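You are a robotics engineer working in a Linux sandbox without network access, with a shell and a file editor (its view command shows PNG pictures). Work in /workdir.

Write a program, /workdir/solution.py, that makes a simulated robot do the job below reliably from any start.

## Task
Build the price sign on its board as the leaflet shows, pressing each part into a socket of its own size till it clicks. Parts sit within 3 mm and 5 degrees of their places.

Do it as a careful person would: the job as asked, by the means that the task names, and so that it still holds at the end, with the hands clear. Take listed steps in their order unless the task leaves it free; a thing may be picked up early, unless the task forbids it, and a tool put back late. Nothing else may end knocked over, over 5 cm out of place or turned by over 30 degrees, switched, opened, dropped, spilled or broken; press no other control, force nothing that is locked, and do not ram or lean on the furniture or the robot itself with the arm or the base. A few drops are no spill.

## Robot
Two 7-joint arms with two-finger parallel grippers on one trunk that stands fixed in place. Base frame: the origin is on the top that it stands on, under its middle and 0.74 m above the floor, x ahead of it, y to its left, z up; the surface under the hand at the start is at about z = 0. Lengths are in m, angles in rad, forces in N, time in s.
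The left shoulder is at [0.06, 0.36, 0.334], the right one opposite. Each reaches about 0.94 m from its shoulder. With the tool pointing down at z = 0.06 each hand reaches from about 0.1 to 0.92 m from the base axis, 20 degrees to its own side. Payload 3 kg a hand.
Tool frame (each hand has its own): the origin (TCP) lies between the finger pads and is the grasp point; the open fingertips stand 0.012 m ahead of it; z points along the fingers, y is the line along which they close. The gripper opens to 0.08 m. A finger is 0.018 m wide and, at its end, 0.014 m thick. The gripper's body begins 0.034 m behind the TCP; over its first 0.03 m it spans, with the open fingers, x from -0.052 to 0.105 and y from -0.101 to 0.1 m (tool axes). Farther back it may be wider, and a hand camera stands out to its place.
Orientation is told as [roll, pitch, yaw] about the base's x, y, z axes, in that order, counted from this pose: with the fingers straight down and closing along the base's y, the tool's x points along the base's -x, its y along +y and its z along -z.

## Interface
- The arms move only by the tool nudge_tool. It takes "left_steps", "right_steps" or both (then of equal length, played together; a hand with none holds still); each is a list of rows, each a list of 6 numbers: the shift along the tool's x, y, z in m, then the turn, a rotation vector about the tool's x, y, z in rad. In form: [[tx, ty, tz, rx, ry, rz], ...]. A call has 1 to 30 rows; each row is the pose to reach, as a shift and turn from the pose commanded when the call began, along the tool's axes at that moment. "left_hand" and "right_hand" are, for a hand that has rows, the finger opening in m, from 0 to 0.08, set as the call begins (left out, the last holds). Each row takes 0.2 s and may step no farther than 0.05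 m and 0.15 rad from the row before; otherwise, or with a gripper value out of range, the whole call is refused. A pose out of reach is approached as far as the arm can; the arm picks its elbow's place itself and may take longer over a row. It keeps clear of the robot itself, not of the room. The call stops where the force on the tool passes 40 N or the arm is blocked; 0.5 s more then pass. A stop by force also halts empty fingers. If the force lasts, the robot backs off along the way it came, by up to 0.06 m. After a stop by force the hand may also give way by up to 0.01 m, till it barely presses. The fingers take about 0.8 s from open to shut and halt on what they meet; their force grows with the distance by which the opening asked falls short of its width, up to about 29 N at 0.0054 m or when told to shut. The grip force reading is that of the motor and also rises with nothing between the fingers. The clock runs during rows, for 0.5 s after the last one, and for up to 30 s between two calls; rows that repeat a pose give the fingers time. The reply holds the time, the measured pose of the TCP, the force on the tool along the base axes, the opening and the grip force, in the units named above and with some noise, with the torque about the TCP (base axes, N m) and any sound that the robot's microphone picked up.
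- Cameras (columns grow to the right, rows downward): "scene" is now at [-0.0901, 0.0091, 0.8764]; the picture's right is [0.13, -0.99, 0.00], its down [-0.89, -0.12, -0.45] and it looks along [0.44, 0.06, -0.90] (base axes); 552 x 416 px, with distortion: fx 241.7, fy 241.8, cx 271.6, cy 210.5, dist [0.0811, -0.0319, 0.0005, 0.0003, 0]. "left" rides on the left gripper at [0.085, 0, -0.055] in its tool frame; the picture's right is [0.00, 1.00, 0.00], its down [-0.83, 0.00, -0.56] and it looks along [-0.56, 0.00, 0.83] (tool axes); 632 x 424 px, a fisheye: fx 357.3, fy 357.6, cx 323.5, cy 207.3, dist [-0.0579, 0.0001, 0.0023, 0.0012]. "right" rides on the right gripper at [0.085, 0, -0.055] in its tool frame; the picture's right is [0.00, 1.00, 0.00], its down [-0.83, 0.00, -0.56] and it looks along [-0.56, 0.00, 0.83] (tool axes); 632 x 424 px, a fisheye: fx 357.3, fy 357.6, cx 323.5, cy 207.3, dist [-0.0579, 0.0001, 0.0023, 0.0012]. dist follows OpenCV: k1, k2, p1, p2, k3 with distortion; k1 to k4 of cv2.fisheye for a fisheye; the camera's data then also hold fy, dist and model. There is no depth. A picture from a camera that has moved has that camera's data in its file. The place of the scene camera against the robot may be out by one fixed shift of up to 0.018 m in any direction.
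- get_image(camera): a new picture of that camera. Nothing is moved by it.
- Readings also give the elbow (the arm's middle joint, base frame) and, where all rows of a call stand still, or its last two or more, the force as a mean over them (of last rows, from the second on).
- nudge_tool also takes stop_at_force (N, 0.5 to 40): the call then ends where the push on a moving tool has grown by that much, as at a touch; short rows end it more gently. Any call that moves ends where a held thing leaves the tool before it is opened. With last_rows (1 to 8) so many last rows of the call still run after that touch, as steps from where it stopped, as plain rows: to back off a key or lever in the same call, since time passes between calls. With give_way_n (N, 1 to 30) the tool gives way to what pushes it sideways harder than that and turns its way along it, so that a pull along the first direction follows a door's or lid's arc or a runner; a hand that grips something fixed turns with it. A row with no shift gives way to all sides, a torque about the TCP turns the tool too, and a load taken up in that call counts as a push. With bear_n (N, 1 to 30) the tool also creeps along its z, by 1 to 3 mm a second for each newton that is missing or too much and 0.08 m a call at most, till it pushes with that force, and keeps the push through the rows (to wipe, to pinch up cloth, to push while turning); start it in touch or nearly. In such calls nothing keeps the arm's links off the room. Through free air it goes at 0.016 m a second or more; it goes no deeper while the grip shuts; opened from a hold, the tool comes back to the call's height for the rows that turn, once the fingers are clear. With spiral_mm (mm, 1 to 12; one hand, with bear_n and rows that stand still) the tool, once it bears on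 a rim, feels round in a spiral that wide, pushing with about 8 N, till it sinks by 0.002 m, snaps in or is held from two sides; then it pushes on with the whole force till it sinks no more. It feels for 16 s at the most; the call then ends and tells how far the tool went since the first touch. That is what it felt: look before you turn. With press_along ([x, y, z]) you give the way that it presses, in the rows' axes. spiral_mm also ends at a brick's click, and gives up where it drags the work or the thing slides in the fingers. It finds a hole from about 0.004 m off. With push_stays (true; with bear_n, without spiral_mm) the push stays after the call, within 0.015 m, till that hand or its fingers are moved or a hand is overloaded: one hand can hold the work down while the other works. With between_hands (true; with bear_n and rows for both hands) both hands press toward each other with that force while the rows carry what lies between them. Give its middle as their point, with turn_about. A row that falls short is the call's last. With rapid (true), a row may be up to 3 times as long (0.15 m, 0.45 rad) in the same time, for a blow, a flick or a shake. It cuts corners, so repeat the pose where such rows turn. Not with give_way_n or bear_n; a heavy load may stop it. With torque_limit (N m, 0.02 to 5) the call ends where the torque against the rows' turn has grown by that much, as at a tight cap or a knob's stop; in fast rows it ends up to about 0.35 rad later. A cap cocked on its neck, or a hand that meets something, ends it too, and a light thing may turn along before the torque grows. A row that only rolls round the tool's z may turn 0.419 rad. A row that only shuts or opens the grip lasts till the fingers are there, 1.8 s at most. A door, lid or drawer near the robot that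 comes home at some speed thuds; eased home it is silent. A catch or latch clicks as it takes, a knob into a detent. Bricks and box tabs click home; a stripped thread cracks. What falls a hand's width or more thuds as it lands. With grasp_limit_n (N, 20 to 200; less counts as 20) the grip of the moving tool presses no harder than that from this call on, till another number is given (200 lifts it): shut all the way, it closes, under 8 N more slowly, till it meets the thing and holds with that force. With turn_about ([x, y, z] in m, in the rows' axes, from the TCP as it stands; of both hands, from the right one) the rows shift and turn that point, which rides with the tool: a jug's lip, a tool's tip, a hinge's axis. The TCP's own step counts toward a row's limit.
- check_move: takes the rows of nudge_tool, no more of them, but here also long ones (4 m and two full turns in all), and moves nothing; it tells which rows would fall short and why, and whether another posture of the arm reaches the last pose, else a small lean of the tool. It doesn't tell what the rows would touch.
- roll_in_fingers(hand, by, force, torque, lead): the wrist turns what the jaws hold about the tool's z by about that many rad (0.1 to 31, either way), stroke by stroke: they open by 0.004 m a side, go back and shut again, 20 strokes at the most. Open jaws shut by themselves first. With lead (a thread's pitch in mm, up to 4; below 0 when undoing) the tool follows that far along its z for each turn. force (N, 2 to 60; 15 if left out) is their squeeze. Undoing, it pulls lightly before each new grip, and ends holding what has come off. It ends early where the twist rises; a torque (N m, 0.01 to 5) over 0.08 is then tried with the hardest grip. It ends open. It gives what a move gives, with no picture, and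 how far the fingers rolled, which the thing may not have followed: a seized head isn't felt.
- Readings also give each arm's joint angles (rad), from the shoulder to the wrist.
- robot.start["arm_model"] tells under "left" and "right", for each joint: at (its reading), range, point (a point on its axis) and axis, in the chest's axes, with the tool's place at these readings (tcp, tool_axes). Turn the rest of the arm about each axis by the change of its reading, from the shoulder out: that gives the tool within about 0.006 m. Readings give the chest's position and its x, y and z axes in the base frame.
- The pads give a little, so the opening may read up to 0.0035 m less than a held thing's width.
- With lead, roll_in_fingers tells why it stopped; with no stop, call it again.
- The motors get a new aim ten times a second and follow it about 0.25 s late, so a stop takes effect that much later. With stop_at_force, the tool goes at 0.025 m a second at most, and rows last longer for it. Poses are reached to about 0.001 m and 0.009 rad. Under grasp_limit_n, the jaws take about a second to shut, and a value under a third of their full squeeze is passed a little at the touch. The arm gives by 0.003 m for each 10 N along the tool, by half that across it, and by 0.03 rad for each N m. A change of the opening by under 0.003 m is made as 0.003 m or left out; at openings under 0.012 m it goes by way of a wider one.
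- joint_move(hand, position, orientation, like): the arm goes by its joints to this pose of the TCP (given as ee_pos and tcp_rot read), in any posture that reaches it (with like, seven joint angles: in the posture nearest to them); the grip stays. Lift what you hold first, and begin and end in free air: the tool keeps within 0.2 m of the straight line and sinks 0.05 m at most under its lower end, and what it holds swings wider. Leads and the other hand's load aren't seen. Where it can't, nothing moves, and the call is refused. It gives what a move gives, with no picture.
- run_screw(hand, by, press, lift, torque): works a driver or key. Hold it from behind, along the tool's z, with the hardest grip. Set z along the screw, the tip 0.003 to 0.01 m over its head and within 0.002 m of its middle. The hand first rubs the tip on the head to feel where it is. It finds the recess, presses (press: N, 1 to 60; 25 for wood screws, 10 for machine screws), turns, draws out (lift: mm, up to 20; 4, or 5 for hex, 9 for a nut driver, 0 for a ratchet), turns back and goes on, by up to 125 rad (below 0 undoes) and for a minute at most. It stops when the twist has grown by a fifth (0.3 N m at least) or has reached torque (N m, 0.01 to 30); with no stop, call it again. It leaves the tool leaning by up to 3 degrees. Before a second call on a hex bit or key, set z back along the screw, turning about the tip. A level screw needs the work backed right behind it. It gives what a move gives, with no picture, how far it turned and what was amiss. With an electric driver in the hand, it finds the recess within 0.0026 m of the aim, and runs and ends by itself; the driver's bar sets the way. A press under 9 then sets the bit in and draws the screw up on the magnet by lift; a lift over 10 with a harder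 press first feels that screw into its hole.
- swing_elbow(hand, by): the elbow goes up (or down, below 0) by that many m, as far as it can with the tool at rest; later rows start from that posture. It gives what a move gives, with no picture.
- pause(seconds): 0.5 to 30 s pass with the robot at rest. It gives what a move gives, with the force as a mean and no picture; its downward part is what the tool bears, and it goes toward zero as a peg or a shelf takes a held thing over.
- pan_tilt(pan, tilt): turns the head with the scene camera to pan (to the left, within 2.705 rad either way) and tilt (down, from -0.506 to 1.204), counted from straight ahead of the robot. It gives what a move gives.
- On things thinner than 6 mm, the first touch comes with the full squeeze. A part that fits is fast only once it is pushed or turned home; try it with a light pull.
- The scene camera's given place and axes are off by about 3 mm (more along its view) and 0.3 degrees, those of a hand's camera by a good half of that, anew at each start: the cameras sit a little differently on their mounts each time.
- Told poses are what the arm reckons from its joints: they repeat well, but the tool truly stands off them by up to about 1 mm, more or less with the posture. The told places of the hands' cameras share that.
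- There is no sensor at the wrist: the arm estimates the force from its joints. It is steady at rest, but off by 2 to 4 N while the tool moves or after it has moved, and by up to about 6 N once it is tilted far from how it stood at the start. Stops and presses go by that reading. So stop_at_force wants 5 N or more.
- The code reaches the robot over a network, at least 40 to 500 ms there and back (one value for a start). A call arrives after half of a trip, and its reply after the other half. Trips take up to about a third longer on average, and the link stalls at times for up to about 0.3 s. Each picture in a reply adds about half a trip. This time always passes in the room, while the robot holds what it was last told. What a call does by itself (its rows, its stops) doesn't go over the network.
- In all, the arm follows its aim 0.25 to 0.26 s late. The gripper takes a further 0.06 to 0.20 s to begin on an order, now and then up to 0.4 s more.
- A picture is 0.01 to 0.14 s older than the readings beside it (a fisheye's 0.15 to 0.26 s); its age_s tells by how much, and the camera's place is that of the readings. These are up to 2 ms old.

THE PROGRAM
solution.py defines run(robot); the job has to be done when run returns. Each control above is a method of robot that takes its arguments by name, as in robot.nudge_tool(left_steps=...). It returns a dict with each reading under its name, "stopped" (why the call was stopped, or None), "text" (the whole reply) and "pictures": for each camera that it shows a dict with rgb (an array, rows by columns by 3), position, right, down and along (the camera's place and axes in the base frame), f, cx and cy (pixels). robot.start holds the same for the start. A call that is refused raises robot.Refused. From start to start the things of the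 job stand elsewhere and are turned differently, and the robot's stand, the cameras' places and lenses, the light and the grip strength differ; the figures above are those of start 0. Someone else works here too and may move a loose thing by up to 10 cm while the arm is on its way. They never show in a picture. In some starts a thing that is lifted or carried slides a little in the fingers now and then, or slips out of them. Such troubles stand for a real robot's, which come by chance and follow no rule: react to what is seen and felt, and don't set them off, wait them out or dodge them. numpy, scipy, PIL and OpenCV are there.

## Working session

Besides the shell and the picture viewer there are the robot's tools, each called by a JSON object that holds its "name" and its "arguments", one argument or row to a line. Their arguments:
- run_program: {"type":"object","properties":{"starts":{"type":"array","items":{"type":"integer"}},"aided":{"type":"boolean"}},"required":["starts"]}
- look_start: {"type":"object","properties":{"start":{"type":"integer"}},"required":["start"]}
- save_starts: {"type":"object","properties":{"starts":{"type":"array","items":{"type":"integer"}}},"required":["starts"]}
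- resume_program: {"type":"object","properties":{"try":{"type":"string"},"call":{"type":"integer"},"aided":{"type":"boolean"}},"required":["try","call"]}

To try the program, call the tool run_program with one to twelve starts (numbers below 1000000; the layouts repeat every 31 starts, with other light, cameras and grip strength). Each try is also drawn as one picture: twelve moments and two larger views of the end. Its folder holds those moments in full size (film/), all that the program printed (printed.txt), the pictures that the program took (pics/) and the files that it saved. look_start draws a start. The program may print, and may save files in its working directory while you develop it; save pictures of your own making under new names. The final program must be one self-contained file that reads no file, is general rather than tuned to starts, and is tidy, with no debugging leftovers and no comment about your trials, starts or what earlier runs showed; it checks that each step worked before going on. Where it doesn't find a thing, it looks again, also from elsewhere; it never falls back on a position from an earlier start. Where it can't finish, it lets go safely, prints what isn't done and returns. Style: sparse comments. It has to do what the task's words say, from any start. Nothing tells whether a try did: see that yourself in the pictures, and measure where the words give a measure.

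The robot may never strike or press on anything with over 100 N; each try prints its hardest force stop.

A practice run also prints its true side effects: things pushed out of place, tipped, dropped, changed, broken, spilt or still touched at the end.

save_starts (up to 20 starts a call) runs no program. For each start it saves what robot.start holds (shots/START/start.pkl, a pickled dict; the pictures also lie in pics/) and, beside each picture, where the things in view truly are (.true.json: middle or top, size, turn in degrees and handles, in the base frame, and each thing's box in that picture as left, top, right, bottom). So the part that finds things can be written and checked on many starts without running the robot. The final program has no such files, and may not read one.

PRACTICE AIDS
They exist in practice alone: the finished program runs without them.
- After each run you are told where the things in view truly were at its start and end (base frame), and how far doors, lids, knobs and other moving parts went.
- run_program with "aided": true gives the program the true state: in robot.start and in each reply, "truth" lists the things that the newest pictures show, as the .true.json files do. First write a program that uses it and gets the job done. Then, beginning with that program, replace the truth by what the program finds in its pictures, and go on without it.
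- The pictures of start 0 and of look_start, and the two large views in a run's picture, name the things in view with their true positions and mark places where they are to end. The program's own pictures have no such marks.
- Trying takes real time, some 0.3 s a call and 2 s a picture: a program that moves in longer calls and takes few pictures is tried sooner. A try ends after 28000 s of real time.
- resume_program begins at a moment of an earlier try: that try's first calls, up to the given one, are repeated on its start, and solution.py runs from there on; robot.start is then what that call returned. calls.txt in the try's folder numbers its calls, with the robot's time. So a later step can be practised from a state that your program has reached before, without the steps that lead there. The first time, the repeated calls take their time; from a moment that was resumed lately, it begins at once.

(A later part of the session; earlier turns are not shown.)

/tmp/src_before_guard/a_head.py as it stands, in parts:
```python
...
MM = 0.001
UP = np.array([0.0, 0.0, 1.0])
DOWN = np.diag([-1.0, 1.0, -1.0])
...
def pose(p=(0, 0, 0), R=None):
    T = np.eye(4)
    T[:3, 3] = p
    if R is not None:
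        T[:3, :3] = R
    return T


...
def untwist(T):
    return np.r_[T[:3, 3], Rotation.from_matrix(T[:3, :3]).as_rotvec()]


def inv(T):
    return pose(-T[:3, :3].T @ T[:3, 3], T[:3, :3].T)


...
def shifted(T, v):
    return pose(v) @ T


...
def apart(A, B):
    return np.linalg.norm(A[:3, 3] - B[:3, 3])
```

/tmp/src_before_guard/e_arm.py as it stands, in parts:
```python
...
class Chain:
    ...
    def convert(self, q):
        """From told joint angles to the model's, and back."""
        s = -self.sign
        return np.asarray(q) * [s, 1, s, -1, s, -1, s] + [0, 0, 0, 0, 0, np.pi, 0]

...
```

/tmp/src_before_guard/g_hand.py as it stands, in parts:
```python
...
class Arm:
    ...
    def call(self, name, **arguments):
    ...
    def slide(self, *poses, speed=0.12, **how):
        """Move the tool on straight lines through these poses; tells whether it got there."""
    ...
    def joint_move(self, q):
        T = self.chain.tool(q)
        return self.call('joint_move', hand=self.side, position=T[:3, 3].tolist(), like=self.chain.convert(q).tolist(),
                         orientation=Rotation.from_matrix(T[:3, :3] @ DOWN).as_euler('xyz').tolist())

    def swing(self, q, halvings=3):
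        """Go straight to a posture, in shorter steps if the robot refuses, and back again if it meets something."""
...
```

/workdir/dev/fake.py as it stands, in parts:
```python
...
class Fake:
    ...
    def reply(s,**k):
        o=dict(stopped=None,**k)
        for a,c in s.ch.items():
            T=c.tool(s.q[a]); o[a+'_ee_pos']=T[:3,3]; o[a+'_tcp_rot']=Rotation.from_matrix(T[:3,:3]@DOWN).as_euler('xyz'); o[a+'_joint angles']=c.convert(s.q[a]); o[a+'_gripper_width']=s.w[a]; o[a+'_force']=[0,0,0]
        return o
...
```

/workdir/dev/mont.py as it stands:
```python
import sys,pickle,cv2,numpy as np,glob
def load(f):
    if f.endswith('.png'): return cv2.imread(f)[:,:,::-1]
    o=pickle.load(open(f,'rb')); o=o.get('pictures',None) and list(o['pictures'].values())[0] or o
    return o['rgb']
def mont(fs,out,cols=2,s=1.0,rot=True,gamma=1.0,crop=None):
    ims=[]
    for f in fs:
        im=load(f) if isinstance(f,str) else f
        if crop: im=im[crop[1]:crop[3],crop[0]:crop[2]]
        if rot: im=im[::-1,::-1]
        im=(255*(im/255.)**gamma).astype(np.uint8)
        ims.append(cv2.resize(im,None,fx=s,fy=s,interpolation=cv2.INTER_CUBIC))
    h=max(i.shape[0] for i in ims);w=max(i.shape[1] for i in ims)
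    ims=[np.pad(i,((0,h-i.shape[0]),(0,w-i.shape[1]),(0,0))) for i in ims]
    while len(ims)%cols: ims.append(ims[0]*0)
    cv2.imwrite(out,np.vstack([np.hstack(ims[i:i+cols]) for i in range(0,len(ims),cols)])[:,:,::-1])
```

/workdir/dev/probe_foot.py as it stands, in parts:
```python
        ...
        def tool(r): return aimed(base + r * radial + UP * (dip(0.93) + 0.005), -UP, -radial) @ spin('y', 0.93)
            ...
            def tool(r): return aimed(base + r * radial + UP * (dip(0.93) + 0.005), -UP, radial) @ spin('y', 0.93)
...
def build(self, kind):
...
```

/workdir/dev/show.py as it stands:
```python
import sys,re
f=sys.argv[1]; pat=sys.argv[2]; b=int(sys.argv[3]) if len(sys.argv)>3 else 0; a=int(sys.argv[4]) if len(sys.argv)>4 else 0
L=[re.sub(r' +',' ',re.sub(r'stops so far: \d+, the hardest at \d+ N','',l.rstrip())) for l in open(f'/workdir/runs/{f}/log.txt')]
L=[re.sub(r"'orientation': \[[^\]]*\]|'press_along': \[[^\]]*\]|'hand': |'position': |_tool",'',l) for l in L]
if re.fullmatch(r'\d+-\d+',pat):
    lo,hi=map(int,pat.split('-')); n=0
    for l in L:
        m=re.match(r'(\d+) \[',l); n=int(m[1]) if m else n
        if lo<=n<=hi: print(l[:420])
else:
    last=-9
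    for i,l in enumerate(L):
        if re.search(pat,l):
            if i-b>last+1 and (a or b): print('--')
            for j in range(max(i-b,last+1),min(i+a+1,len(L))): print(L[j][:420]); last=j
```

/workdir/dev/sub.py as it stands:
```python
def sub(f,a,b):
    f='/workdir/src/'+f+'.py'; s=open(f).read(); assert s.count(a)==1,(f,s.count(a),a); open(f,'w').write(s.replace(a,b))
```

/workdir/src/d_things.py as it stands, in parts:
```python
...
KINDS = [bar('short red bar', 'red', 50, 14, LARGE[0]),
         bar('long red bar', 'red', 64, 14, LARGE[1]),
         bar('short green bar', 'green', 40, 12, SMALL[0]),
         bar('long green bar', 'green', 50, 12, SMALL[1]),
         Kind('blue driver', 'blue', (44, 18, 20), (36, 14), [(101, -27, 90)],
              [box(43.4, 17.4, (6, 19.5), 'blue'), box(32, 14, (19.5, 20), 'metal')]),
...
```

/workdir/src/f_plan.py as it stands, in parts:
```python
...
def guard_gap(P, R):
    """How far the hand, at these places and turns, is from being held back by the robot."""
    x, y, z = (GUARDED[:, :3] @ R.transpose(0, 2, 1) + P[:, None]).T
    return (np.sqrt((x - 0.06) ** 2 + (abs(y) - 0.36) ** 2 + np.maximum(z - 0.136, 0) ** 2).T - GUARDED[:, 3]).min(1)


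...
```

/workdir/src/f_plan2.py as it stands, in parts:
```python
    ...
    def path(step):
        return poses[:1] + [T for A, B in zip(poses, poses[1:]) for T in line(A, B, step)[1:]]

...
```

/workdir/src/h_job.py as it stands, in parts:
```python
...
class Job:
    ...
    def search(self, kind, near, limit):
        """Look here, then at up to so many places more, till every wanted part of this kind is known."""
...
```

```bash
cd /workdir; python3 dev/show.py 030_start10 'go TROUBLE' 7 0 | cut -c1-330; echo; python3 dev/show.py 030_start4 'set_down TROUBLE' 7 4 | cut -c1-300 | head -14
```

```text
--
REFUSED joint_move {'left', [0.1886, -0.2379, 0.07], 'like': [-1.33, 0.58, -0.02, -1.97, 0.02, 2.56, 1.91], } it found no way there; nothing moved
55 [210] joint_move {'left', [0.1864, -0.2114, 0.0639], 'like': [-1.21, 0.58, -0.15, -1.98, 0.13, 2.44, 1.79], } -> t=146.1 p=[ 186.2 -211.4 63.9] q=[-1.17 0.58 -0.19 -1.98 0.17 2.43 1.77] F=[-1.1, 0.3, 1.7] w=0.017 g=29.6
REFUSED joint_move {'left', [0.1886, -0.2379, 0.07], 'like': [-1.33, 0.58, -0.02, -1.97, 0.02, 2.56, 1.91], } it found no way there; nothing moved
56 [215] joint_move {'left', [0.4411, -0.1747, 0.185], 'like': [-0.49, 0.56, -0.6, -1.79, 0.77, 2.17, 1.51], } -> t=149.1 p=[ 441.1 -174.9 185.1] q=[-0.5 0.56 -0.59 -1.78 0.77 2.16 1.51] F=[0.2, 0.2, 1.8] w=0.017 g=29.5
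REFUSED joint_move {'left', [0.1886, -0.2379, 0.07], 'like': [-0.48, 0.92, -0.95, -1.9, 1.0, 2.26, 1.33], } it found no way there; nothing moved
57 [218] joint_move {'left', [0.3212, -0.2141, 0.1069], 'like': [-0.49, 0.74, -0.77, -1.84, 0.88, 2.21, 1.42], } -> t=151.7 p=[ 321.8 -213.7 107.5] q=[-0.5 0.73 -0.75 -1.85 0.87 2.22 1.43] F=[0.8, 0.2, 1.0] w=0.017 g=30.2
REFUSED joint_move {'left', [0.1886, -0.2379, 0.07], 'like': [-0.48, 0.92, -0.95, -1.9, 1.0, 2.26, 1.33], } it found no way there; nothing moved
 # go TROUBLE ('the left arm found no way',)
--
REFUSED joint_move {'right', [0.3145, 0.4207, 0.0724], 'like': [1.47, 1.08, -0.27, -1.42, 0.09, 3.2, -2.88], } it found no way there; nothing moved
286 [756] joint_move {'left', [0.4204, 0.2869, 0.3883], 'like': [-0.2, -0.6, 0.0, -2.5, 0.0, 1.9, -1.11], } -> t=637.2 p=[420.6 287.1 387.8] q=[-0.18 -0.6 -0.01 -2.5 -0.01 1.9 -1.1 ] F=[-0.3, -1.0, 1.0] w=0.0244 g=0.1
REFUSED joint_move {'right', [0.3145, 0.4207, 0.0724], 'like': [1.47, 1.08, -0.27, -1.42, 0.09, 3.2, -2.88], } it found no way there; nothing moved
REFUSED joint_move {'right', [0.3145, 0.4207, 0.0724], 'like': [1.47, 1.08, -0.27, -1.42, 0.09, 3.2, -2.88], } it found no way there; nothing moved
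REFUSED joint_move {'right', [0.3145, 0.4207, 0.0724], 'like': [1.47, 1.08, -0.27, -1.42, 0.09, 3.2, -2.88], } it found no way there; nothing moved
REFUSED joint_move {'right', [0.3145, 0.4207, 0.0724], 'like': [1.47, 1.08, -0.27, -1.42, 0.09, 3.2, -2.88], } it found no way there; nothing moved
REFUSED joint_move {'right', [0.3145, 0.4207, 0.0724], 'like': [1.47, 1.08, -0.27, -1.42, 0.09, 3.2, -2.88], } it found no way there; nothing moved
 # go TROUBLE ('the right arm found no way',)

--
188 [461] get_image {'camera': 'left'} ->
 # note (0.3s) short green bar/0 [178.78 325.83 6. ] 33 s=0.72 | loose 16 strays 3
189 [463] nudge {'left_steps': '3 rows to [ 0.26 0.15 57.13 2.85 1. 0.11]'} -> t=347.5 p=[218.4 351.3 38.1] q=[ 0.02 0.29 0.16 -2.83 -0.42 2.17 0.04] F=[-0.9, 0.0, 1.4] w=0.0324 g=0.0
190 [464] nudge {'left_steps': '2 rows to [-0.29 0.11 35.05 2.85 1. 0.11]', 'stop_at_force': 12} -> t=349.5 p=[195.1 336.7 17. ] q=[ 0.02 0.36 0.1 -2.87 -0.52 2.27 0.1 ] F=[0.3, -0.7, 1.3] w=0.0324 g=0.0
191 [466] nudge {'left_steps': '5 rows to [0. 0. 0. 0. 0. 0.]', 'left_hand': 0.0} -> t=351.3 p=[195.1 336.5 16.9] q=[ 0.02 0.36 0.1 -2.87 -0.52 2.27 0.1 ] F=[0.2, -0.8, 1.4] w=0.0169 g=34.1
192 [469] nudge {'left_steps': '5 rows to [ 0.54 -0.48 -91.42 -4.54 -4. -1.07]'} -> t=352.9 p=[255.9 376.4 71.4] q=[ 0.05 0.21 0.21 -2.74 -0.31 2.01 -0.02] F=[-1.4, -1.4, -0.5] w=0.0169 g=33.5
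 # pick (0.4s) done
 # set_down TROUBLE ('there is no place for the short green bar',)
 # mount TROUBLE ('there is no place for the short green bar',)
193 [472] joint_move {'left', [0.4534, 0.3244, 0.0722], 'like': [0.14, 0.49, -0.0, -2.2, -0.52, 1.84, -0.28], } -> t=355.4 p=[452.5 325.3 72.5] q=[ 0.13 0.49 0. -2.2 -0.53 1.83 -0.28] F=[-1.3, -0.7, 0.7] w=0.0169 g=34.2
194 [477] nudge {'left_steps': '4 rows to [-0.27 -1.23 91.82 -0.29 -0.01 3.95]', 'stop_at_force': 8} -> t=360.5 p=[402.4 271.3 17.3] q=[ 0.08 0.55 -0.07 -2.35 -0.64 2.05 -0.22] F=[-2.1, -0.9, 1.3] w=0.0169 g=33.8
195 [479] nudge {'left_steps': '3 rows to [0. 0. 0. 0. 0. 0.]', 'left_hand': 0.031999999999930494} -> t=362.1 p=[402.4 271.4 17.1] q=[ 0.08 0.55 -0.07 -2.35 -0.64 2.04 -0.21] F=[-1.6, -0.6, 1.9] w=0.032 g=0.0
--
```

```bash
cd /workdir/dev; cat > jm.py <<'E'
from common import *
import re,ast
rows=[]
for f in sorted(glob.glob('/workdir/runs/0[23]*/log.txt')):
    for l in open(f):
        m=re.search(r"joint_move (\{.*?\})",l)
        if m:
            a=ast.literal_eval(m[1]); T=pose(a['position'],Rotation.from_euler('xyz',a['orientation']).as_matrix()@DOWN)
            rows.append((guard_gap(T[None,:3,3],T[None,:3,:3])[0]*1e3,l.startswith('REF'),f.split('/')[3],tuple(a['position'])))
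rows=sorted(set(rows)); print(len(rows),sum(r[1] for r in rows))
for lo,hi in ((-50,10),(10,20),(20,25),(25,30),(30,35),(35,40),(40,50),(50,70),(70,100),(100,1000)):
    print(lo,hi,sum(lo<=r[0]<hi and not r[1] for r in rows),sum(lo<=r[0]<hi and r[1] for r in rows))
from collections import Counter
print(Counter(r[2] for r in rows if r[1]))
E
python3 jm.py
```

```text
7530 158
-50 10 20 6
10 20 57 0
20 25 26 1
25 30 23 1
30 35 24 3
35 40 40 7
40 50 59 2
50 70 137 4
70 100 367 10
100 1000 6619 124
Counter({'025_start12': 11, '025_start9': 10, '025_start22': 10, '025_start11': 9, '024_start12': 8, '024_start26': 8, '026_start41': 8, '025_start25': 8, '024_start28': 7, '026_start49': 7, '030_start9': 6, '026_start34': 6, '026_start33': 6, '026_start50': 5, '025_start0': 4, '026_start32': 4, '026_start37': 4, '026_start46': 4, '024_start30': 4, '026_start45': 4, '030_start10': 3, '030_start25': 3, '028_start10': 3, '026_start38': 3, '026_start35': 3, '030_start4': 2, '026_start39': 2, '025_start13': 2, '025_start28': 2, '028_start4': 1, '024_start5': 1})
```

```bash
cd /workdir; python3 dev/show.py 030_start9 'fetch TROUBLE' 6 0 | grep -v -E 'joint_move|get_image|seating' | sed -E 's/q=\[[^]]*\]//; s/\{.(left|right)_steps.: //; s/out of reach, approached as far as the arm can//' | cut -c1-260 | head -60
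```

```text
--
74 [264] nudge '4 rows to [ 0.46 -0.35 91.94 2.51 3.87 -1.84]', 'stop_at_force': 7} -> t=192.9 p=[ 188.3 -348.5 18.1]  F=[-1.1, -1.3, 2.0] w=0.0795 g=0.0
75 [266] nudge '5 rows to [0. 0. 0. 0. 0. 0.]', 'right_hand': 0.0} -> t=195.3 p=[ 188.3 -348.7 18.2]  F=[-0.6, -1.2, 2.2] w=0.0166 g=32.9
76 [267] nudge '3 rows to [0. 0. 0. 0. 0. 0.]'} -> t=196.6 p=[ 188.3 -348.7 18.2]  F=[-0.6, -1.2, 2.3] w=0.0166 g=33.0
77 [269] nudge '3 rows to [0. 0. 0. 0. 0. 0.]'} -> t=198.0 p=[ 188.3 -348.7 18.2]  F=[-0.6, -1.2, 2.3] w=0.0166 g=33.0
78 [270] nudge '1 rows to [ 6.49 0.01 -4.68 0. 0. 0. ]', 'stop_at_force': 6} -> t=199.0 p=[ 189. -348.8 25.9]  F=[-0.5, 0.3, 1.9] w=0.0166 g=33.0
79 [272] nudge '4 rows to [ -6.37 0.31 -87.13 -4.47 -9. 4.7 ]'} -> t=200.5 p=[ 254.3 -385.3 71.8]  F=[-0.4, -1.1, 1.9] w=0.0 g=25.8 stopped in row 4 (right hand): the held thing left the tool; the commanded pose is now the measured one stopped in row 4 (right 
 # fetch TROUBLE ('the long red bar slipped out', array([ 0.25, -0.39, 0. ]))
--
 # choose (0.7s) ==== right cost 14.53 blue driver/0 [ 118.15 -277.14 8.7 ] -33 s=0.67 spot None
268 [714] nudge '4 rows to [-0.36 0.22 91.67 0.35 -3.56 -2.12]', 'stop_at_force': 7} -> t=574.0 p=[ 135.5 -269.1 24.5]  F=[0.4, 1.5, 3.0] w=0.0798 g=0.0 right hand : row 4 (row 4: the arm would meet the robot's body; short by 0.004 m and 0.0 rad)
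269 [715] nudge '4 rows to [ -0.28 0.51 -87.34 1.63 9. 2.15]'} -> t=575.6 p=[ 163.6 -201.5 71.6]  F=[-0.6, 1.6, 1.2] w=0.0798 g=0.0
 # fetch TROUBLE ('the fingers did not get hold of the blue driver', array([ 0.12, -0.28, 0.01]))
--
 # choose (1.0s) ==== right cost 13.94 blue driver/0 [ 118.72 -277.43 8.7 ] -32 s=0.67 spot None
273 [723] nudge '4 rows to [ 0.1 0.91 91.69 -3.36 -4.22 -1.09]', 'stop_at_force': 7} -> t=584.9 p=[ 123.2 -256.3 22.5]  F=[-0.1, 2.0, 2.2] w=0.0798 g=0.2 right hand : row 4 (row 4: the arm would meet the robot's body; short by 0.004 m and 0.0 rad)
274 [724] nudge '4 rows to [ -0.49 -1.33 -87.29 3.53 5. 5.03]'} -> t=586.5 p=[ 178.6 -210.3 71.5]  F=[-0.8, 1.0, 0.5] w=0.0798 g=0.1
 # fetch TROUBLE ('the fingers did not get hold of the blue driver', array([ 0.12, -0.28, 0.01]))
--
 # choose (1.0s) ==== right cost 14.40 blue driver/0 [ 118.2 -277.4 8.7] -33 s=0.64 spot None
278 [733] nudge '4 rows to [ 0.59 -0.07 91.65 4.31 1.07 -1.7 ]', 'stop_at_force': 7} -> t=596.3 p=[ 130.3 -256.1 26.6]  F=[0.4, 0.8, 2.5] w=0.0798 g=0.1 right hand : row 4 (row 4: the arm would meet the robot's body; short by 0.009 m and 0.0 rad)
279 [734] nudge '4 rows to [ -0.98 0.27 -82.72 -9.02 1. 2.97]'} -> t=597.8 p=[ 187.8 -222.1 75.2]  F=[-0.7, 0.5, 2.0] w=0.0798 g=0.0
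 # fetch TROUBLE ('the fingers did not get hold of the blue driver', array([ 0.12, -0.28, 0.01]))
--
 # choose (1.5s) ==== right cost 14.22 blue driver/0 [ 118.54 -277.31 8.7 ] -32 s=0.66 spot None
283 [744] nudge '4 rows to [-0.04 0.84 90.97 -2.88 -1.1 1.93]', 'stop_at_force': 7} -> t=609.0 p=[ 130.7 -260.9 22.2]  F=[-0.7, 0.9, 2.0] w=0.0798 g=0.0
284 [745] nudge '4 rows to [ -0.58 -0.88 -87.45 2.49 2. -1.67]'} -> t=610.6 p=[ 138. -188.6 70.5]  F=[0.9, 0.9, 0.4] w=0.0798 g=0.1
 # fetch TROUBLE ('the fingers did not get hold of the blue driver', array([ 0.12, -0.28, 0.01]))
--
296 [773] nudge '3 rows to [0. 0. 0. 0. 0. 0.]', 'left_hand': 0.08} -> t=638.8 p=[ 173.7 -208.4 71.1]  F=[2.9, 3.3, 2.3] w=0.0798 g=0.1
297 [775] nudge '4 rows to [ 0.47 0.52 91.63 -2.2 -0.97 -1.25]', 'stop_at_force': 7} -> t=642.9 p=[ 124.9 -257.3 23.2]  F=[1.9, 2.1, 3.4] w=0.0798 g=0.1 left hand : row 4 (row 4: the arm would meet the robot's body; short by 0.007 m and 0.0 rad)
298 [776] nudge '4 rows to [ -0.17 -0.71 -84.12 2.64 -0. -1.14]'} -> t=644.5 p=[ 173.2 -208.6 71.9]  F=[1.9, 1.8, 0.7] w=0.0798 g=0.1
 # fetch TROUBLE ('the fingers did not get hold of the blue driver', array([ 0.12, -0.28, 0.01]))
--
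308 [798] nudge '4 rows to [ 0.81 -0.04 91.5 2.46 5.42 -1.88]', 'stop_at_force': 7} -> t=671.4 p=[ 133.4 -257.9 23.9]  F=[2.8, 3.7, 2.1] w=0.0798 g=0.1 left hand : row 4 (row 4: the arm would meet the robot's body; short by 0.01 m and 0.0 rad)
309 [799] nudge '4 rows to [ -0.46 -0.12 -82.09 1.02 -10.01 3.01]'} -> t=673.0 p=[ 186. -218.1 72.7]  F=[1.7, 2.7, 1.3] w=0.0798 g=0.1
 # fetch TROUBLE ('the fingers did not get hold of the blue driver', array([ 0.12, -0.28, 0.01]))
--
325 [834] nudge '3 rows to [0. 0. 0. 0. 0. 0.]', 'left_hand': 0.06343320111938261} -> t=707.6 p=[ 160.1 -197.4 70.9]  F=[2.6, 3.8, 1.5] w=0.0638 g=0.1
326 [836] nudge '4 rows to [ 0.03 0. 92.02 0.95 -0. 1.32]', 'stop_at_force': 7} -> t=711.9 p=[ 125.8 -263.5 22.6]  F=[2.1, 4.3, 3.0] w=0.0638 g=0.0
327 [837] nudge '4 rows to [ -0.02 -0.1 -87.95 2.79 4. 2.69]'} -> t=714.2 p=[ 159.1 -198.9 69.9]  F=[0.9, 4.6, 0.9] w=0.0638 g=0.1
 # fetch TROUBLE ('the fingers did not get hold of the blue driver', array([ 0.12, -0.28, 0.01]))
--
 # choose (1.8s) ==== right cost 15.00 blue driver/0 [ 118.17 -275.81 8.7 ] -32 s=0.79 spot None
344 [879] nudge '4 rows to [-0.11 -0.17 91.3 -3.92 -6.26 1.25]', 'stop_at_force': 7} -> t=751.0 p=[ 139.5 -274.9 25.1]  F=[0.4, 1.0, 2.2] w=0.0798 g=0.0 right hand : row 4 (row 4: the arm would meet the robot's body; short by 0.004 m and 0.0 rad)
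345 [880] nudge '4 rows to [ -1.02 0.63 -86.89 5.68 9. -1.09]'} -> t=752.5 p=[ 189.5 -221.8 72.1]  F=[0.1, 1.7, 1.8] w=0.0798 g=0.1
 # fetch TROUBLE ('the fingers did not get hold of the blue driver', array([ 0.12, -0.28, 0.01]))
--
 # note (0.3s) long green bar/0 [ 207.46 -248.69 6. ] -175 s=0.81; blue driver/0 [ 118.34 -276.87 8.7 ] -32 s=0.64 | loose 16 strays 5
 # find_fallen (2.1s) 4 views blue driver/0 [ 117.47 -277.56 10.68] 153 s=0.35 [153.01 -3.21 -73.4 ] socket False
357 [916] nudge '3 rows to [0. 0. 0. 0. 0. 0.]', 'right_hand': 0.06358353310918258} -> t=773.1 p=[ 158.6 -197. 70.9]  F=[-1.8, 2.3, 1.8] w=0.0638 g=0.0
358 [920] nudge '4 rows to [-0.25 0.05 91.64 -2.49 -2. 2.88]', 'stop_at_force': 7} -> t=777.4 p=[ 124.4 -263. 22.6]  F=[-1.0, 1.6, 2.3] w=0.0638 g=0.1
359 [921] nudge '4 rows to [ 0.23 -0.52 -88.76 3. 5.95 -10.28]'} -> t=779.0 p=[ 158.8 -197.3 71.3]  F=[-0.8, 0.8, 0.5] w=0.0638 g=0.2
 # fetch TROUBLE ('the fingers did not get hold of the blue driver', array([ 0.12, -0.28, 0.01]))
--
 # choose (1.5s) ==== right cost 17.00 blue driver/0 [ 118.84 -277.18 8.7 ] -32 s=0.76 spot None
384 [1006] nudge '4 rows to [ 0.78 -0.15 91.74 -1.19 1.02 -1.27]', 'stop_at_force': 7} -> t=828.8 p=[ 128.3 -257.2 21.5]  F=[-0.8, 1.6, 2.4] w=0.0798 g=0.0
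385 [1009] nudge '5 rows to [0. 0. 0. 0. 0. 0.]', 'right_hand': 0.0} -> t=831.3 p=[ 128.2 -257.4 21.4]  F=[-0.5, 1.5, 2.0] w=0.0 g=25.2
386 [1011] nudge '3 rows to [0. 0. 0. 0. 0. 0.]', 'right_hand': 0.08} -> t=833.3 p=[ 128.2 -257.4 21.3]  F=[-0.5, 1.5, 2.0] w=0.0798 g=0.2
387 [1013] nudge '4 rows to [ -1.64 0.84 -90.22 4.28 0.99 -2.29]'} -> t=834.8 p=[ 192.4 -219.2 71.8]  F=[-0.8, -0.7, 2.8] w=0.0798 g=0.1
```

```bash
cd /workdir/dev; python3 - <<'E'
from sub import sub
sub('g_hand','''        start = self.q
        try:
            if not self.joint_move(q)['stopped']:
                return True
            halvings = 0
            self.joint_move(start)
        except self.robot.Refused:
            pass
        return halvings > 0 and abs(q - start).max() > 0.2 and all(self.swing(v, halvings - 1) for v in ((start + q) / 2, q))
''','''        start = self.q
        try:
            self.joint_move(q)
        except self.robot.Refused:
            if abs(q - start).max() < 0.25:
                return self.slide(self.chain.tool(q), stop_at_force=12)
            return halvings > 0 and all(self.swing(v, halvings - 1) for v in ((start + q) / 2, q))
        if not self.stopped:
            return True
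        with contextlib.suppress(self.robot.Refused):
            self.joint_move(start)
        return False
''')
sub('a_head','import copy\n','import contextlib\nimport copy\n')
sub('g_hand','''        self.clicked, self.snags = False, []''','''        self.clicked, self.stopped, self.snags = False, False, []''')
sub('g_hand','''        self.clicked |= any(''','''        self.stopped = bool(reply['stopped'])
        self.clicked |= any(''')
sub('g_hand','''            if self.rows([untwist(inv(self.T) @ T).tolist() for T in path[i:i + 30]], **how)['stopped']:
''','''            self.rows([untwist(inv(self.T) @ T).tolist() for T in path[i:i + 30]], **how)
            if self.stopped:
''')
sub('g_hand',"        return self.call('nudge_tool',","        self.call('nudge_tool',")
sub('g_hand',"        return self.rows([[0.0]","        self.rows([[0.0]")
sub('g_hand','''        return self.call('joint_move', hand=self.side, position=T[:3, 3].tolist(), like=self.chain.convert(q).tolist(),
                         orientation''','''        self.call('joint_move', hand=self.side, position=T[:3, 3].tolist(), like=self.chain.convert(q).tolist(),
                  orientation''')
sub('g_hand','''[1, 1, 0])
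        return reply
''','''[1, 1, 0])
''')
sub('h_job','''        if apart(arm.T, goal) < 3 * MM:
            arm.grasp''','''        if apart(arm.T, goal) < (3 if arm.stopped else 12) * MM:
            arm.grasp''')
sub('h_job','''        for kind in KINDS:
            job.build(kind)''','''        for kind in KINDS * 2:
            job.build(kind)''')
E
cd ..; for r in 38 34 41; do echo == $r; python3 dev/show.py 026_start$r 'passed its limit|blocked' 3 1 | sed -E 's/q=\[[^]]*\]//; s/\{.(left|right)_steps.: //' | cut -c1-300; done
```

```text
== 38
--
215 [842] nudge '1 rows to [ 0.33 -0.35 2.8 -6.73 -0.03 4.95]'} -> t=434.6 p=[330.4 -67.1 42.8]  F=[0.8, -1.2, 0.4] w=0.0135 g=23.9
216 [884] nudge '3 rows to [0. 0. 0. 0. 0. 0.]', 'bear_n': 25, , 'spiral_mm': 3} -> t=452.9 p=[328.5 -67.7 36.5]  F=[-1.7, -0.2, 17.3] w=0.0135 g=23.8 the right tool went since the first touch: [-0.0022, -0.0005, -0.0003]
 # bear (0.0s) clicked False
217 [889] nudge '1 rows to [-0.17 0.04 12. 0. 0. 0. ]', 'stop_at_force': 24} -> t=454.4 p=[328.8 -67.4 37.2]  F=[0.2, -2.5, 6.1] w=0.0135 g=24.8 stopped in row 1 (right hand): the force on the tool passed its limit at 56 N (the readings are from after the stop); the commanded pose is now the measure
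218 [893] nudge '3 rows to [0. 0. 0. 0. 0. 0.]', 'right_hand': 0.02} -> t=456.5 p=[328.7 -67.4 37.3]  F=[-0.1, -1.4, 0.9] w=0.0205 g=0.2 
== 34
--
79 [309] nudge '1 rows to [-0.23 -0.39 2.61 -2.41 8.76 2.24]'} -> t=128.0 p=[310.8 66.8 47. ]  F=[-0.9, -0.4, 1.9] w=0.0131 g=38.1
80 [343] nudge '3 rows to [0. 0. 0. 0. 0. 0.]', 'bear_n': 25, , 'spiral_mm': 3} -> t=145.6 p=[308. 68.4 40.7]  F=[-5.7, -1.4, 7.9] w=0.0131 g=37.6 the left tool went since the first touch: [-0.0033, 0.0017, 0.0001]
 # bear (0.0s) clicked False
81 [344] nudge '1 rows to [ 0.04 -0.05 12. 0. 0. 0. ]', 'stop_at_force': 24} -> t=146.6 p=[307.8 68.8 39.8]  F=[-1.4, -1.7, 0.2] w=0.0131 g=38.3 stopped in row 1 (left hand): the force on the tool passed its limit at 40 N (the readings are from after the stop); the commanded pose is now the measured
82 [345] nudge '3 rows to [0. 0. 0. 0. 0. 0.]', 'left_hand': 0.02} -> t=148.0 p=[307.7 68.8 39.7]  F=[-0.6, -0.2, -0.9] w=0.0202 g=0.0 
--
 # fit_board (0.1s) 0.75 n=632 [-0.1 0.21 -0.4 -0.18 0.12 3.52]
 # locate (0.0s) 0.90 n=66 [ 0.31 -0.08 -0.35 -0.41 -1.54 2.36]
547 [1529] nudge '1 rows to [ 0.72 0.48 1.95 -3.83 -1.91 2.28]'} -> t=863.9 p=[264.8 -19.5 47.5]  F=[-0.4, -1.8, 0.4] w=0.0111 g=38.0 
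548 [1533] nudge '3 rows to [0. 0. 0. 0. 0. 0.]', 'bear_n': 25, , 'spiral_mm': 3} -> t=867.1 p=[263.6 -19.6 39.3]  F=[0.2, 3.2, -4.3] w=0.0111 g=38.5 stopped in row 3 (right hand): the force on the tool passed its limit at 40 N (the readings are from after the stop); the commanded pose is now the me
 # bear (0.0s) clicked True
== 41
--
 # fit_board (0.1s) 0.84 n=720 [-0.17 -0.73 -0.38 1.88 3.66 -0.41]
 # locate (0.0s) 0.93 n=70 [-0.64 -0.02 0.4 -0.67 7.33 -0.62]
568 [1581] nudge '1 rows to [-0.95 -0.39 3.01 -1.2 -8.66 5.51]'} -> t=927.1 p=[321.1 177.9 43.3]  F=[2.6, 2.7, 0.8] w=0.0112 g=27.2
569 [1591] nudge '3 rows to [0. 0. 0. 0. 0. 0.]', 'bear_n': 25, , 'spiral_mm': 3} -> t=933.1 p=[320.1 179.2 36.5]  F=[2.6, 2.0, 1.7] w=0.0112 g=27.3 stopped in row 3 (left hand): the force on the tool passed its limit at 40 N (the readings are from after the stop); the commanded pose is now the meas
 # bear (0.0s) clicked False
```

```bash
cd /workdir; grep -E '^(21[6-9]|22[0-1]) ' runs/026_start38/log.txt | sed -E 's/.*-> //; s/q=\[[^]]*\]//' | cut -c1-420; grep -A3 -E '^221 ' runs/026_start38/log.txt | grep '#'; echo;  grep -E '^(569|57[0-3]) ' runs/026_start41/log.txt | sed -E 's/.*-> //; s/q=\[[^]]*\]//' | cut -c1-420; cat dev/clicks.py; python3 dev/show.py 026_start38 'missed' 8 0 | sed -E 's/q=\[[^]]*\]//; s/\{.(left|right)_steps.: //' | cut -c1-300 | head -12
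```

```text
t=452.9 p=[328.5 -67.7  36.5]  F=[-1.7, -0.2, 17.3] w=0.0135 g=23.8  the right tool went since the first touch: [-0.0022, -0.0005, -0.0003]
t=454.4 p=[328.8 -67.4  37.2]  F=[0.2, -2.5, 6.1] w=0.0135 g=24.8 stopped in row 1 (right hand): the force on the tool passed its limit at 56 N (the readings are from after the stop); the commanded pose is now the measured one stops so far: 1, the hardest at 56 N stopped in row 1 (right hand): the force on the tool passed its limit at 56 N (the readings are from after the stop); the commanded pose is now the measured
t=456.5 p=[328.7 -67.4  37.3]  F=[-0.1, -1.4, 0.9] w=0.0205 g=0.2  stops so far: 1, the hardest at 56 N
t=457.8 p=[328.2 -67.5  81.6]  F=[0.7, -1.0, 1.0] w=0.0205 g=0.1  stops so far: 1, the hardest at 56 N
 
t=460.3 p=[328.2 -67.4  81.2]  F=[0.6, -0.8, 1.0] w=0.0 g=16.9  stops so far: 1, the hardest at 56 N

t=933.1 p=[320.1 179.2  36.5]  F=[2.6, 2.0, 1.7] w=0.0112 g=27.3 stopped in row 3 (left hand): the force on the tool passed its limit at 40 N (the readings are from after the stop); the commanded pose is now the measured one the left tool went since the first touch: [-0.0013, 0.0013, -0.001] stops so far: 1, the hardest at 40 N stopped in row 3 (left hand): the force on the tool passed its limit at 40 N (the readings
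t=934.1 p=[319.9 179.1  37.5]  F=[1.6, 1.6, 6.1] w=0.0112 g=26.7 stopped in row 1 (left hand): the force on the tool changed by as much as was asked; the commanded pose now lies on the row's line, as far along as the tool got stops so far: 1, the hardest at 40 N stopped in row 1 (left hand): the force on the tool changed by as much as was asked; the commanded pose now lies on the row's line, as far along as the tool 
t=935.9 p=[319.8 179.   37.6]  F=[3.0, 1.4, -0.4] w=0.0182 g=0.1  stops so far: 1, the hardest at 40 N
t=937.0 p=[320.5 179.3  80.4]  F=[2.9, 1.5, 3.5] w=0.0182 g=0.1  stops so far: 1, the hardest at 40 N
 
import re,glob,sys
tot=ok=0
for f in sorted(sum((glob.glob(f'/workdir/runs/{p}/log.txt') for p in sys.argv[1:]),[])):
    L=[l for l in open(f) if re.match(r'\d+ \[',l)]
    for i,l in enumerate(L):
        if 'spiral_mm' in l:
            tot+=1
            if 'snap' in l: ok+=1; continue
            print(f.split('/')[3],l.split()[0], re.search(r'p=\[[^\]]*\]',l)[0], (re.search(r'hand\): ([^;]*)',l) or '??')[1][:50], (re.search(r'first touch: (\[[^\]]*\])',l) or '??')[1], '|', [(j,re.search(r'F=\[[^\]]*\]',L[i+j])[0] if 'F=' in L[i+j] else '', 'stop'*('stopped' in L[i+j]),'SNAP'*('snap' in L[i+j])) for j in range(1,min(10,len(L)-i)) if 'stop_at_force\': 2' in L[i+j] or 'snap' in L[i+j]])
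print(tot,ok)
--
418 [1460] joint_move {'right', [0.1181, -0.8813, 0.197], 'like': [-1.03, 0.07, -0.43, -2.46, -1.29, 2.75, -1.02], } -> t=849.2 p=[ 117.6 -881.6 197.5]  F=[0.9, -1.9, -0.1] w=0.0483 g=0.0 
419 [1463] joint_move {'right', [0.1517, -0.4717, 0.0716], 'like': [-0.33, 0.34, -0.79, -2.81, -2.57, 3.6, -0.56], } -> t=852.2 p=[ 151.2 -471.8 72. ]  F=[0.1, 0.1, 0.0] w=0.0483 g=0.0 
420 [1464] nudge '3 rows to [0. 0. 0. 0. 0. 0.]', 'right_hand': 0.058} -> t=853.9 p=[ 151.3 -471.9 72. ]  F=[0.1, 0.1, 0.0] w=0.0583 g=0.1 
421 [1466] get_image {'camera': 'right'} ->
 # note (0.2s) long green bar/0 [ 139.17 -438.38 6. ] -155 s=0.69 | loose 6 strays 4
422 [1468] nudge '1 rows to [-1.6 -3.29 23.47 1.94 2. -0.19]'} -> t=855.9 p=[ 150.2 -462.6 49.9]  F=[0.3, 0.0, -0.4] w=0.0583 g=0.2 
423 [1469] nudge '2 rows to [ 0.45 -0.37 34.73 2.24 4. 0.77]', 'stop_at_force': 12} -> t=857.3 p=[ 148.9 -459.3 38.5]  F=[1.2, 0.3, 0.5] w=0.0583 g=0.0 right hand out of reach, approached as far as the arm can: row 1 (row 1: the arm would meet the robot's body; short by 0.005 m and 0.0 rad) 
424 [1470] nudge '2 rows to [ 2.04 3.03 -35.69 -6.11 -4. 2.87]'} -> t=858.7 p=[ 151.4 -471.8 71.9]  F=[0.7, 0.3, -0.5] w=0.0583 g=0.0 
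 # pick TROUBLE ('the fingers missed the long green bar', array([ 0.15, -0.45, 0.02]))
 # mount TROUBLE ('the fingers missed the long green bar', array([ 0.15, -0.45, 0.02]))
```

```bash
cd /workdir; python3 dev/clicks.py '026_*' | cut -c1-220; grep -n -E 'snap|click' runs/026_start38/log.txt | grep -v '#' | sed -E 's/^([0-9]+):([0-9]+) .*(heard.*)/\2 \3/' | cut -c1-80 | tr '\n' ';'; python3 dev/show.py 026_start38 205-226 | sed -E 's/q=\[[^]]*\]//; s/\{.(left|right)_steps.: //' | cut -c1-200
```

```text
026_start32 406 p=[328.2 -53.6  40.9] it sank and bears again, or is held from two sides [-0.0005, -0.001, 0.0002] | [(1, 'F=[-1.1, 1.8, -0.1]', 'stop', 'SNAP')]
026_start33 617 p=[227.6 112.1  36.3] it sank and bears again, or is held from two sides [0.0001, 0.0001, -0.0007] | [(1, 'F=[-0.5, -2.9, 4.7]', 'stop', ''), (7, 'F=[-0.5, -1.2, 4.6]', 'stop', 'SNAP')]
026_start34 80 p=[308.   68.4  40.7] ? [-0.0033, 0.0017, 0.0001] | [(1, 'F=[-1.4, -1.7, 0.2]', 'stop', 'SNAP')]
026_start34 609 p=[237.4   9.8  36.7] it sank and bears again, or is held from two sides [0.0003, 0.0003, -0.0029] | [(1, 'F=[-2.2, -1.3, 2.7]', 'stop', ''), (7, 'F=[0.8, 0.1, -0.4]', 'stop', 'SNAP')]
026_start35 430 p=[285.2 -59.6  38.8] it sank and bears again, or is held from two sides [-0.001, 0.001, -0.0013] | [(1, 'F=[-0.1, 2.1, 3.7]', 'stop', ''), (7, 'F=[1.4, 1.7, 1.9]', 'stop', 'SNAP')]
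026_start37 109 p=[316.3  92.2  38.6] ? [-0.0017, 0.0026, -0.0001] | [(1, 'F=[0.1, 1.3, -1.1]', 'stop', 'SNAP')]
026_start38 122 p=[229.1 -44.9  38.5] ? [-0.0016, 0.0034, -0.0002] | [(1, 'F=[3.8, -1.3, -0.4]', 'stop', 'SNAP')]
026_start38 155 p=[330.5 -13.2  38. ] it sank and bears again, or is held from two sides [-0.0001, 0.0, -0.004] | [(1, 'F=[-0.9, -1.3, 2.3]', 'stop', 'SNAP')]
026_start38 216 p=[328.5 -67.7  36.5] ? [-0.0022, -0.0005, -0.0003] | [(1, 'F=[0.2, -2.5, 6.1]', 'stop', ''), (7, 'F=[-0.2, -0.4, -0.1]', 'stop', 'SNAP')]
026_start39 210 p=[342.6  39.8  37.9] it sank and bears again, or is held from two sides [-0.0001, 0.0003, -0.0042] | [(1, 'F=[-1.0, 2.0, 1.7]', 'stop', 'SNAP')]
026_start41 569 p=[320.1 179.2  36.5] the force on the tool passed its limit at 40 N (th [-0.0013, 0.0013, -0.001] | [(1, 'F=[1.6, 1.6, 6.1]', 'stop', ''), (7, 'F=[-0.4, 3.5, 7.8]', 'stop', 'SNAP')]
026_start45 512 p=[192.3 -70.8  36.9] it sank and bears again, or is held from two sides [-0.001, 0.001, -0.0045] | [(1, 'F=[-0.9, -1.2, 1.3]', 'stop', ''), (2, 'F=[-0.3, -1.2, 1.8]', '', 'SNAP')]
026_start46 48 p=[374.7 169.1  39.4] ? [-0.0044, 0.0034, -0.0001] | [(1, 'F=[0.4, 2.1, 1.3]', 'stop', ''), (7, 'F=[-0.8, -0.3, 0.7]', 'stop', 'SNAP')]
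026_start46 146 p=[270.9 139.6  37.5] it sank and bears again, or is held from two sides [-0.0001, -0.0007, -0.0044] | [(1, 'F=[-1.5, -0.8, 1.7]', 'stop', 'SNAP')]
026_start46 516 p=[264.   79.1  38.5] it sank and bears again, or is held from two sides [-0.0005, -0.0005, -0.0043] | [(1, 'F=[-1.2, -0.8, 0.2]', 'stop', 'SNAP')]
026_start46 582 p=[237.5 105.   36.2] it sank and bears again, or is held from two sides [0.0007, -0.0013, -0.0007] | [(1, 'F=[0.7, 1.0, -0.3]', 'stop', ''), (2, 'F=[0.9, 1.4, -0.2]', '', 'SNAP')]
026_start50 270 p=[213.5 180.3  38.1] it sank and bears again, or is held from two sides [-0.0008, -0.0018, -0.0011] | [(1, 'F=[-1.7, -0.3, 1.2]', 'stop', 'SNAP')]
215 198
46 heard: snap stopped in row 3 (left hand): it sank and bears again, or is held;76 heard: snap stopped in row 3 (right hand): it sank and bears again, or is hel;123 heard: snap stopped in row 1 (left hand): the force on the tool changed by a;156 heard: snap stopped in row 1 (right hand): the force on the tool changed by ;186 heard: snap stopped in row 3 (left hand): it sank and bears again, or is hel;223 heard: snap stops so far: 1, the hardest at 56 N stopped in row 14 (right ha;264 heard: snap stops so far: 1, the hardest at 56 N stopped in row 3 (left hand;295 heard: snap stops so far: 1, the hardest at 56 N stopped in row 3 (left hand;324 heard: snap stops so far: 1, the hardest at 56 N stopped in row 3 (left hand;355 heard: snap stops so far: 1, the hardest at 56 N stopped in row 3 (right han;383 heard: snap stops so far: 1, the hardest at 56 N stopped in row 3 (left hand;414 heard: snap stops so far: 1, the hardest at 56 N stopped in row 3 (left hand;470 heard: snap stops so far: 1, the hardest at 56 N stopped in row 3 (left hand;517 heard: snap stops so far: 1, the hardest at 56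 N stopped in row 3 (left hand;539 heard: snap stops so far: 1, the hardest at 56 N stopped in row 3 (right han;570 heard: snap stops so far: 1, the hardest at 56 N stopped in row 3 (left hand;602 heard: snap stops so far: 1, the hardest at 56 N stopped in row 3 (left hand;652 heard: snap stops so far: 1, the hardest at 56 N stopped in row 3 (left hand;205 [800] nudge '5 rows to [0. 0. 0. 0. 0. 0.]', 'right_hand': 0.0} -> t=418.6 p=[418.6 90. 140.1]  F=[-0.2, 1.2, 1.7] w=0.0135 g=24.3
206 [803] nudge '3 rows to [0. 0. 0. 0. 0. 0.]', 'left_hand': 0.06} -> t=420.3 p=[419.9 108.8 125. ]  F=[0.9, 2.3, 1.9] w=0.0602 g=0.1
207 [807] nudge '2 rows to [ 0. 0. -40. 0. 0. 0.]'} -> t=421.7 p=[417.7 68.8 174.1]  F=[-0.4, 0.5, -0.2] w=0.0135 g=23.9
 # hand_over (0.9s) done
208 [811] joint_move {'left', [0.5519, 0.196, 0.2077], 'like': [-1.8, -0.92, 1.68, -2.5, -0.74, 2.81, 2.52], } -> t=423.6 p=[551.9 196.2 207.7]  F=[0.2, 2.1, 1.6] w=0.0602 g=0.0
209 [822] joint_move {'left', [0.4204, 0.2869, 0.3883], 'like': [-0.2, -0.6, 0.0, -2.5, 0.0, 1.9, 1.5], } -> t=427.4 p=[420.5 286.8 388.2]  F=[0.5, -0.6, 1.2] w=0.0602 g=0.0
210 [828] joint_move {'right', [0.3328, -0.0673, 0.084], 'like': [-0.03, 0.2, 0.75, -2.7, -0.44, 2.82, -2.04], } -> t=429.1 p=[332.7 -67.4 84.2]  F=[0.6, -0.8, -0.1] w=0.0135 g=24.3
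211 [832] get_image {'camera': 'right'} ->
 # fit_board (0.1s) 0.90 n=692 [-0.19 -0.68 -0.59 2.4 -3.15 4.76]
 # locate (0.0s) 0.87 n=98 [ 0.9 0.1 2.61 2.23 -9.54 1.06]
212 [835] nudge '1 rows to [ -1.54 -0.28 16.47 -2.25 -13.54 -5.26]'} -> t=430.9 p=[331.9 -66.9 67.3]  F=[0.3, 0.3, 0.7] w=0.0135 g=24.0
213 [838] nudge '1 rows to [-0.35 0.16 21.58 1.75 6.46 -1.23]', 'stop_at_force': 12} -> t=432.7 p=[330.6 -67.4 46. ]  F=[-0.5, -0.5, -0.1] w=0.0135 g=24.3
214 [840] get_image {'camera': 'right'} ->
 # fit_board (0.1s) 0.85 n=586 [-0.07 -0.02 -0.5 1.15 -1.4 1.29]
 # locate (0.0s) 0.93 n=98 [ 0.19 -0.02 0.17 1.53 2.51 0.46]
215 [842] nudge '1 rows to [ 0.33 -0.35 2.8 -6.73 -0.03 4.95]'} -> t=434.6 p=[330.4 -67.1 42.8]  F=[0.8, -1.2, 0.4] w=0.0135 g=23.9
216 [884] nudge '3 rows to [0. 0. 0. 0. 0. 0.]', 'bear_n': 25, , 'spiral_mm': 3} -> t=452.9 p=[328.5 -67.7 36.5]  F=[-1.7, -0.2, 17.3] w=0.0135 g=23.8 the right tool went since the first touch: [-0.00
 # bear (0.0s) clicked False
217 [889] nudge '1 rows to [-0.17 0.04 12. 0. 0. 0. ]', 'stop_at_force': 24} -> t=454.4 p=[328.8 -67.4 37.2]  F=[0.2, -2.5, 6.1] w=0.0135 g=24.8 stopped in row 1 (right hand): the force on the tool pa
218 [893] nudge '3 rows to [0. 0. 0. 0. 0. 0.]', 'right_hand': 0.02} -> t=456.5 p=[328.7 -67.4 37.3]  F=[-0.1, -1.4, 0.9] w=0.0205 g=0.2 
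219 [895] nudge '2 rows to [ 0.31 -0.18 -45. 0. 0. 0. ]'} -> t=457.8 p=[328.2 -67.5 81.6]  F=[0.7, -1.0, 1.0] w=0.0205 g=0.1 
220 [898] get_image {'camera': 'right'} ->
 # fit_board (0.1s) 0.87 n=738 [ 0.76 -1.33 -0.35 2.64 -1.18 -0.6 ]
 # proud (0.1s) 0.97
221 [900] nudge '3 rows to [0. 0. 0. 0. 0. 0.]', 'right_hand': 0.0} -> t=460.3 p=[328.2 -67.4 81.2]  F=[0.6, -0.8, 1.0] w=0.0 g=16.9 
222 [902] nudge '1 rows to [ 3.51 -0.21 17.23 -3.99 -9.01 -2.58]'} -> t=461.4 p=[331.8 -67.3 63.7]  F=[0.9, 0.2, 0.8] w=0.0 g=16.6 
223 [909] nudge '23 rows to [ 0.13 -0.14 35.7 -5. 1.99 -2.6 ]', 'stop_at_force': 26} -> t=465.2 p=[332.7 -66.7 48.4]  F=[-0.2, -0.4, -0.1] w=0.0 g=16.5 stopped in row 14 (right hand): the force on the
224 [912] nudge '2 rows to [ -4.6 0.72 -33.19 7. 11. 0.99]'} -> t=466.6 p=[327.8 -68. 82.1]  F=[-0.1, -0.6, 0.7] w=0.0 g=17.0 
 # press_top (0.0s) True
 # insert (1.0s) done
 # mount (2.3s) ok
 # seating_grips (0.0s) left [0.35]
 # seating_grips (0.0s) right [0.57]
 # choose (0.6s) ==== right cost 4.41 long red bar/0 [99.27 19.41 7. ] 22 s=0.73 spot [ 168. 74.72 7. 1209.2 1209.2 1209.2 ]
225 [916] joint_move {'right', [0.3137, 0.0275, 0.123], 'like': [0.08, 0.22, 0.85, -2.53, -0.31, 2.68, -1.85], } -> t=468.9 p=[313.8 28. 123.4]  F=[-0.1, -0.2, -0.5] w=0.0 g=16.8 
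226 [918] joint_move {'right', [0.1347, 0.034, 0.0721], 'like': [0.2, 0.48, 0.99, -2.54, -0.19, 2.52, -2.17], } -> t=470.7 p=[134.6 33.6 71.8]  F=[0.2, -1.4, 0.7] w=0.0 g=16.3 
```

```bash
cd /workdir/dev; python3 - <<'E'
from sub import sub
sub('h_job',"arm.slide(shifted(arm.T, UP * -0.012), stop_at_force=24)","arm.slide(shifted(arm.T, UP * -0.014), speed=0.012, stop_at_force=25)")
E
export OMP_NUM_THREADS=1; (timeout 570 python3 fake.py $(seq 0 2 30) > /tmp/f0.txt 2>&1 & timeout 570 python3 fake.py $(seq 1 2 30) > /tmp/f1.txt 2>&1; wait); cat /tmp/f0.txt /tmp/f1.txt | sort -n | cut -c1-260
```

```text
0 21s moves 158 short 0 max 5.0 {'detour': 3, 'shift [37.  0.  0.] at 6 True': 1, 'long red [199. 359.] g1.4': 1}  
1 20s moves 165 short 0 max 5.0 {'detour': 5, 'long gree[ 171. -265.] g1.5': 1}  
2 27s moves 177 short 0 max 7.9 {'detour': 6, 'long red [159. 254.] g1.6': 1, 'yellow do[500. 232.] g2.1': 1, 'visor[154. 505.] g1.2': 1}  
3 27s moves 177 short 0 max 4.7 {'detour': 7, 'long red [487.  25.] g1.6': 1, 'long red [562. 273.] g1.5': 1, 'blue driv[ 215. -331.] g2.0': 1}  
4 21s moves 166 short 0 max 3.9 {'short gre[ 265. -376.] g1.2': 1, 'detour': 1}  
5 25s moves 176 short 0 max 7.0 {'detour': 5, 'short gre[ 145. -435.] g3.9': 1}  
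6 25s moves 150 short 0 max 6.2 {'yellow do[178. 291.] g3.1': 1, 'detour': 2}  
7 29s moves 175 short 0 max 8.0 {'detour': 5, 'long red [102.  20.] g1.5': 1, 'long gree[  63. -222.] g1.4': 1, 'long gree[ 138. -440.] g3.9': 1}  
8 22s moves 159 short 0 max 4.2 {'detour': 5}  
9 31s moves 166 short 0 max 5.0 {'short red[254. 368.] g1.2': 1, 'detour': 4, 'shift [  19.05  -11.   -200.  ] at 6 True': 1}  
10 28s moves 189 short 0 max 5.1 {'short red[202. 373.] g1.2': 1, 'detour': 4}  
11 36s moves 198 short 0 max 7.8 {'detour': 8, 'short red[172. 312.] g2.0': 1, 'shift [37.  0.  0.] at 9 True': 1}  
12 40s moves 214 short 0 max 10.8 {'detour': 16, 'long gree[ 98. 457.] g3.6': 1}  
13 23s moves 150 short 0 max 4.1 {'detour': 4, 'short gre[ 245. -424.] g1.2': 1}  
14 24s moves 167 short 0 max 4.9 {'detour': 4, 'shift [22.  0.  0.] at 15 True': 1}  
15 32s moves 162 short 0 max 5.8 {'detour': 6, 'long red [568. 368.] g1.5': 1, 'short gre[ 117. -247.] g2.0': 1, 'visor[204. 485.] g1.2': 1}  
16 23s moves 146 short 1 max 4.3 {'detour': 4, 'visor[260. 328.] g1.4': 1}  
17 26s moves 158 short 0 max 6.4 {'detour': 6, 'long red [204. 314.] g1.4': 1, 'long red [216. 417.] g1.4': 1, 'short gre[ 144. -279.] g2.5': 1}  
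18 26s moves 167 short 0 max 4.2 {'long red [156.  31.] g1.2': 1, 'detour': 4}  
19 25s moves 160 short 0 max 3.7 {'detour': 2, 'short red[551. 362.] g1.5': 1}  
20 22s moves 169 short 2 max 4.2 {'detour': 2}  
21 21s moves 153 short 0 max 4.8 {'short red[173. 265.] g1.4': 1, 'detour': 3, 'shift [-11.    19.05   0.  ] at 17 True': 1}  
22 27s moves 173 short 0 max 5.3 {'short red[185. 466.] g1.2': 1, 'detour': 5, 'short red[118. 477.] g1.4': 1, 'long gree[102. -25.] g1.2': 1}  
23 28s moves 168 short 0 max 5.0 {'detour': 8, 'long red [197. 295.] g1.5': 1, 'blue driv[128.   4.] g1.9': 1}  
24 27s moves 178 short 0 max 4.4 {'detour': 6, 'long red [540. 153.] g1.5': 1}  
25 24s moves 168 short 0 max 7.6 {'detour': 2, 'yellow do[171. 395.] g2.8': 1}  
26 31s moves 182 short 0 max 6.6 {'detour': 7, 'shift [ 32.04 -18.5    0.  ] at 5 True': 1, 'long red [236. 408.] g1.2': 1, 'short gre[ 217. -412.] g1.9': 1}  
27 20s moves 161 short 0 max 5.1 {'short red[197. 280.] g1.5': 1, 'detour': 4, 'short gre[ 186. -275.] g1.5': 1}  
28 23s moves 192 short 0 max 4.9 {'long red [120. 501.] g1.4': 1, 'detour': 4}  
29 19s moves 152 short 0 max 3.4 {'detour': 2, 'there is no place for the long green bar': 1}  
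30 21s moves 163 short 0 max 5.5 {'detour': 3, 'visor[205. 367.] g2.6': 1}  
```

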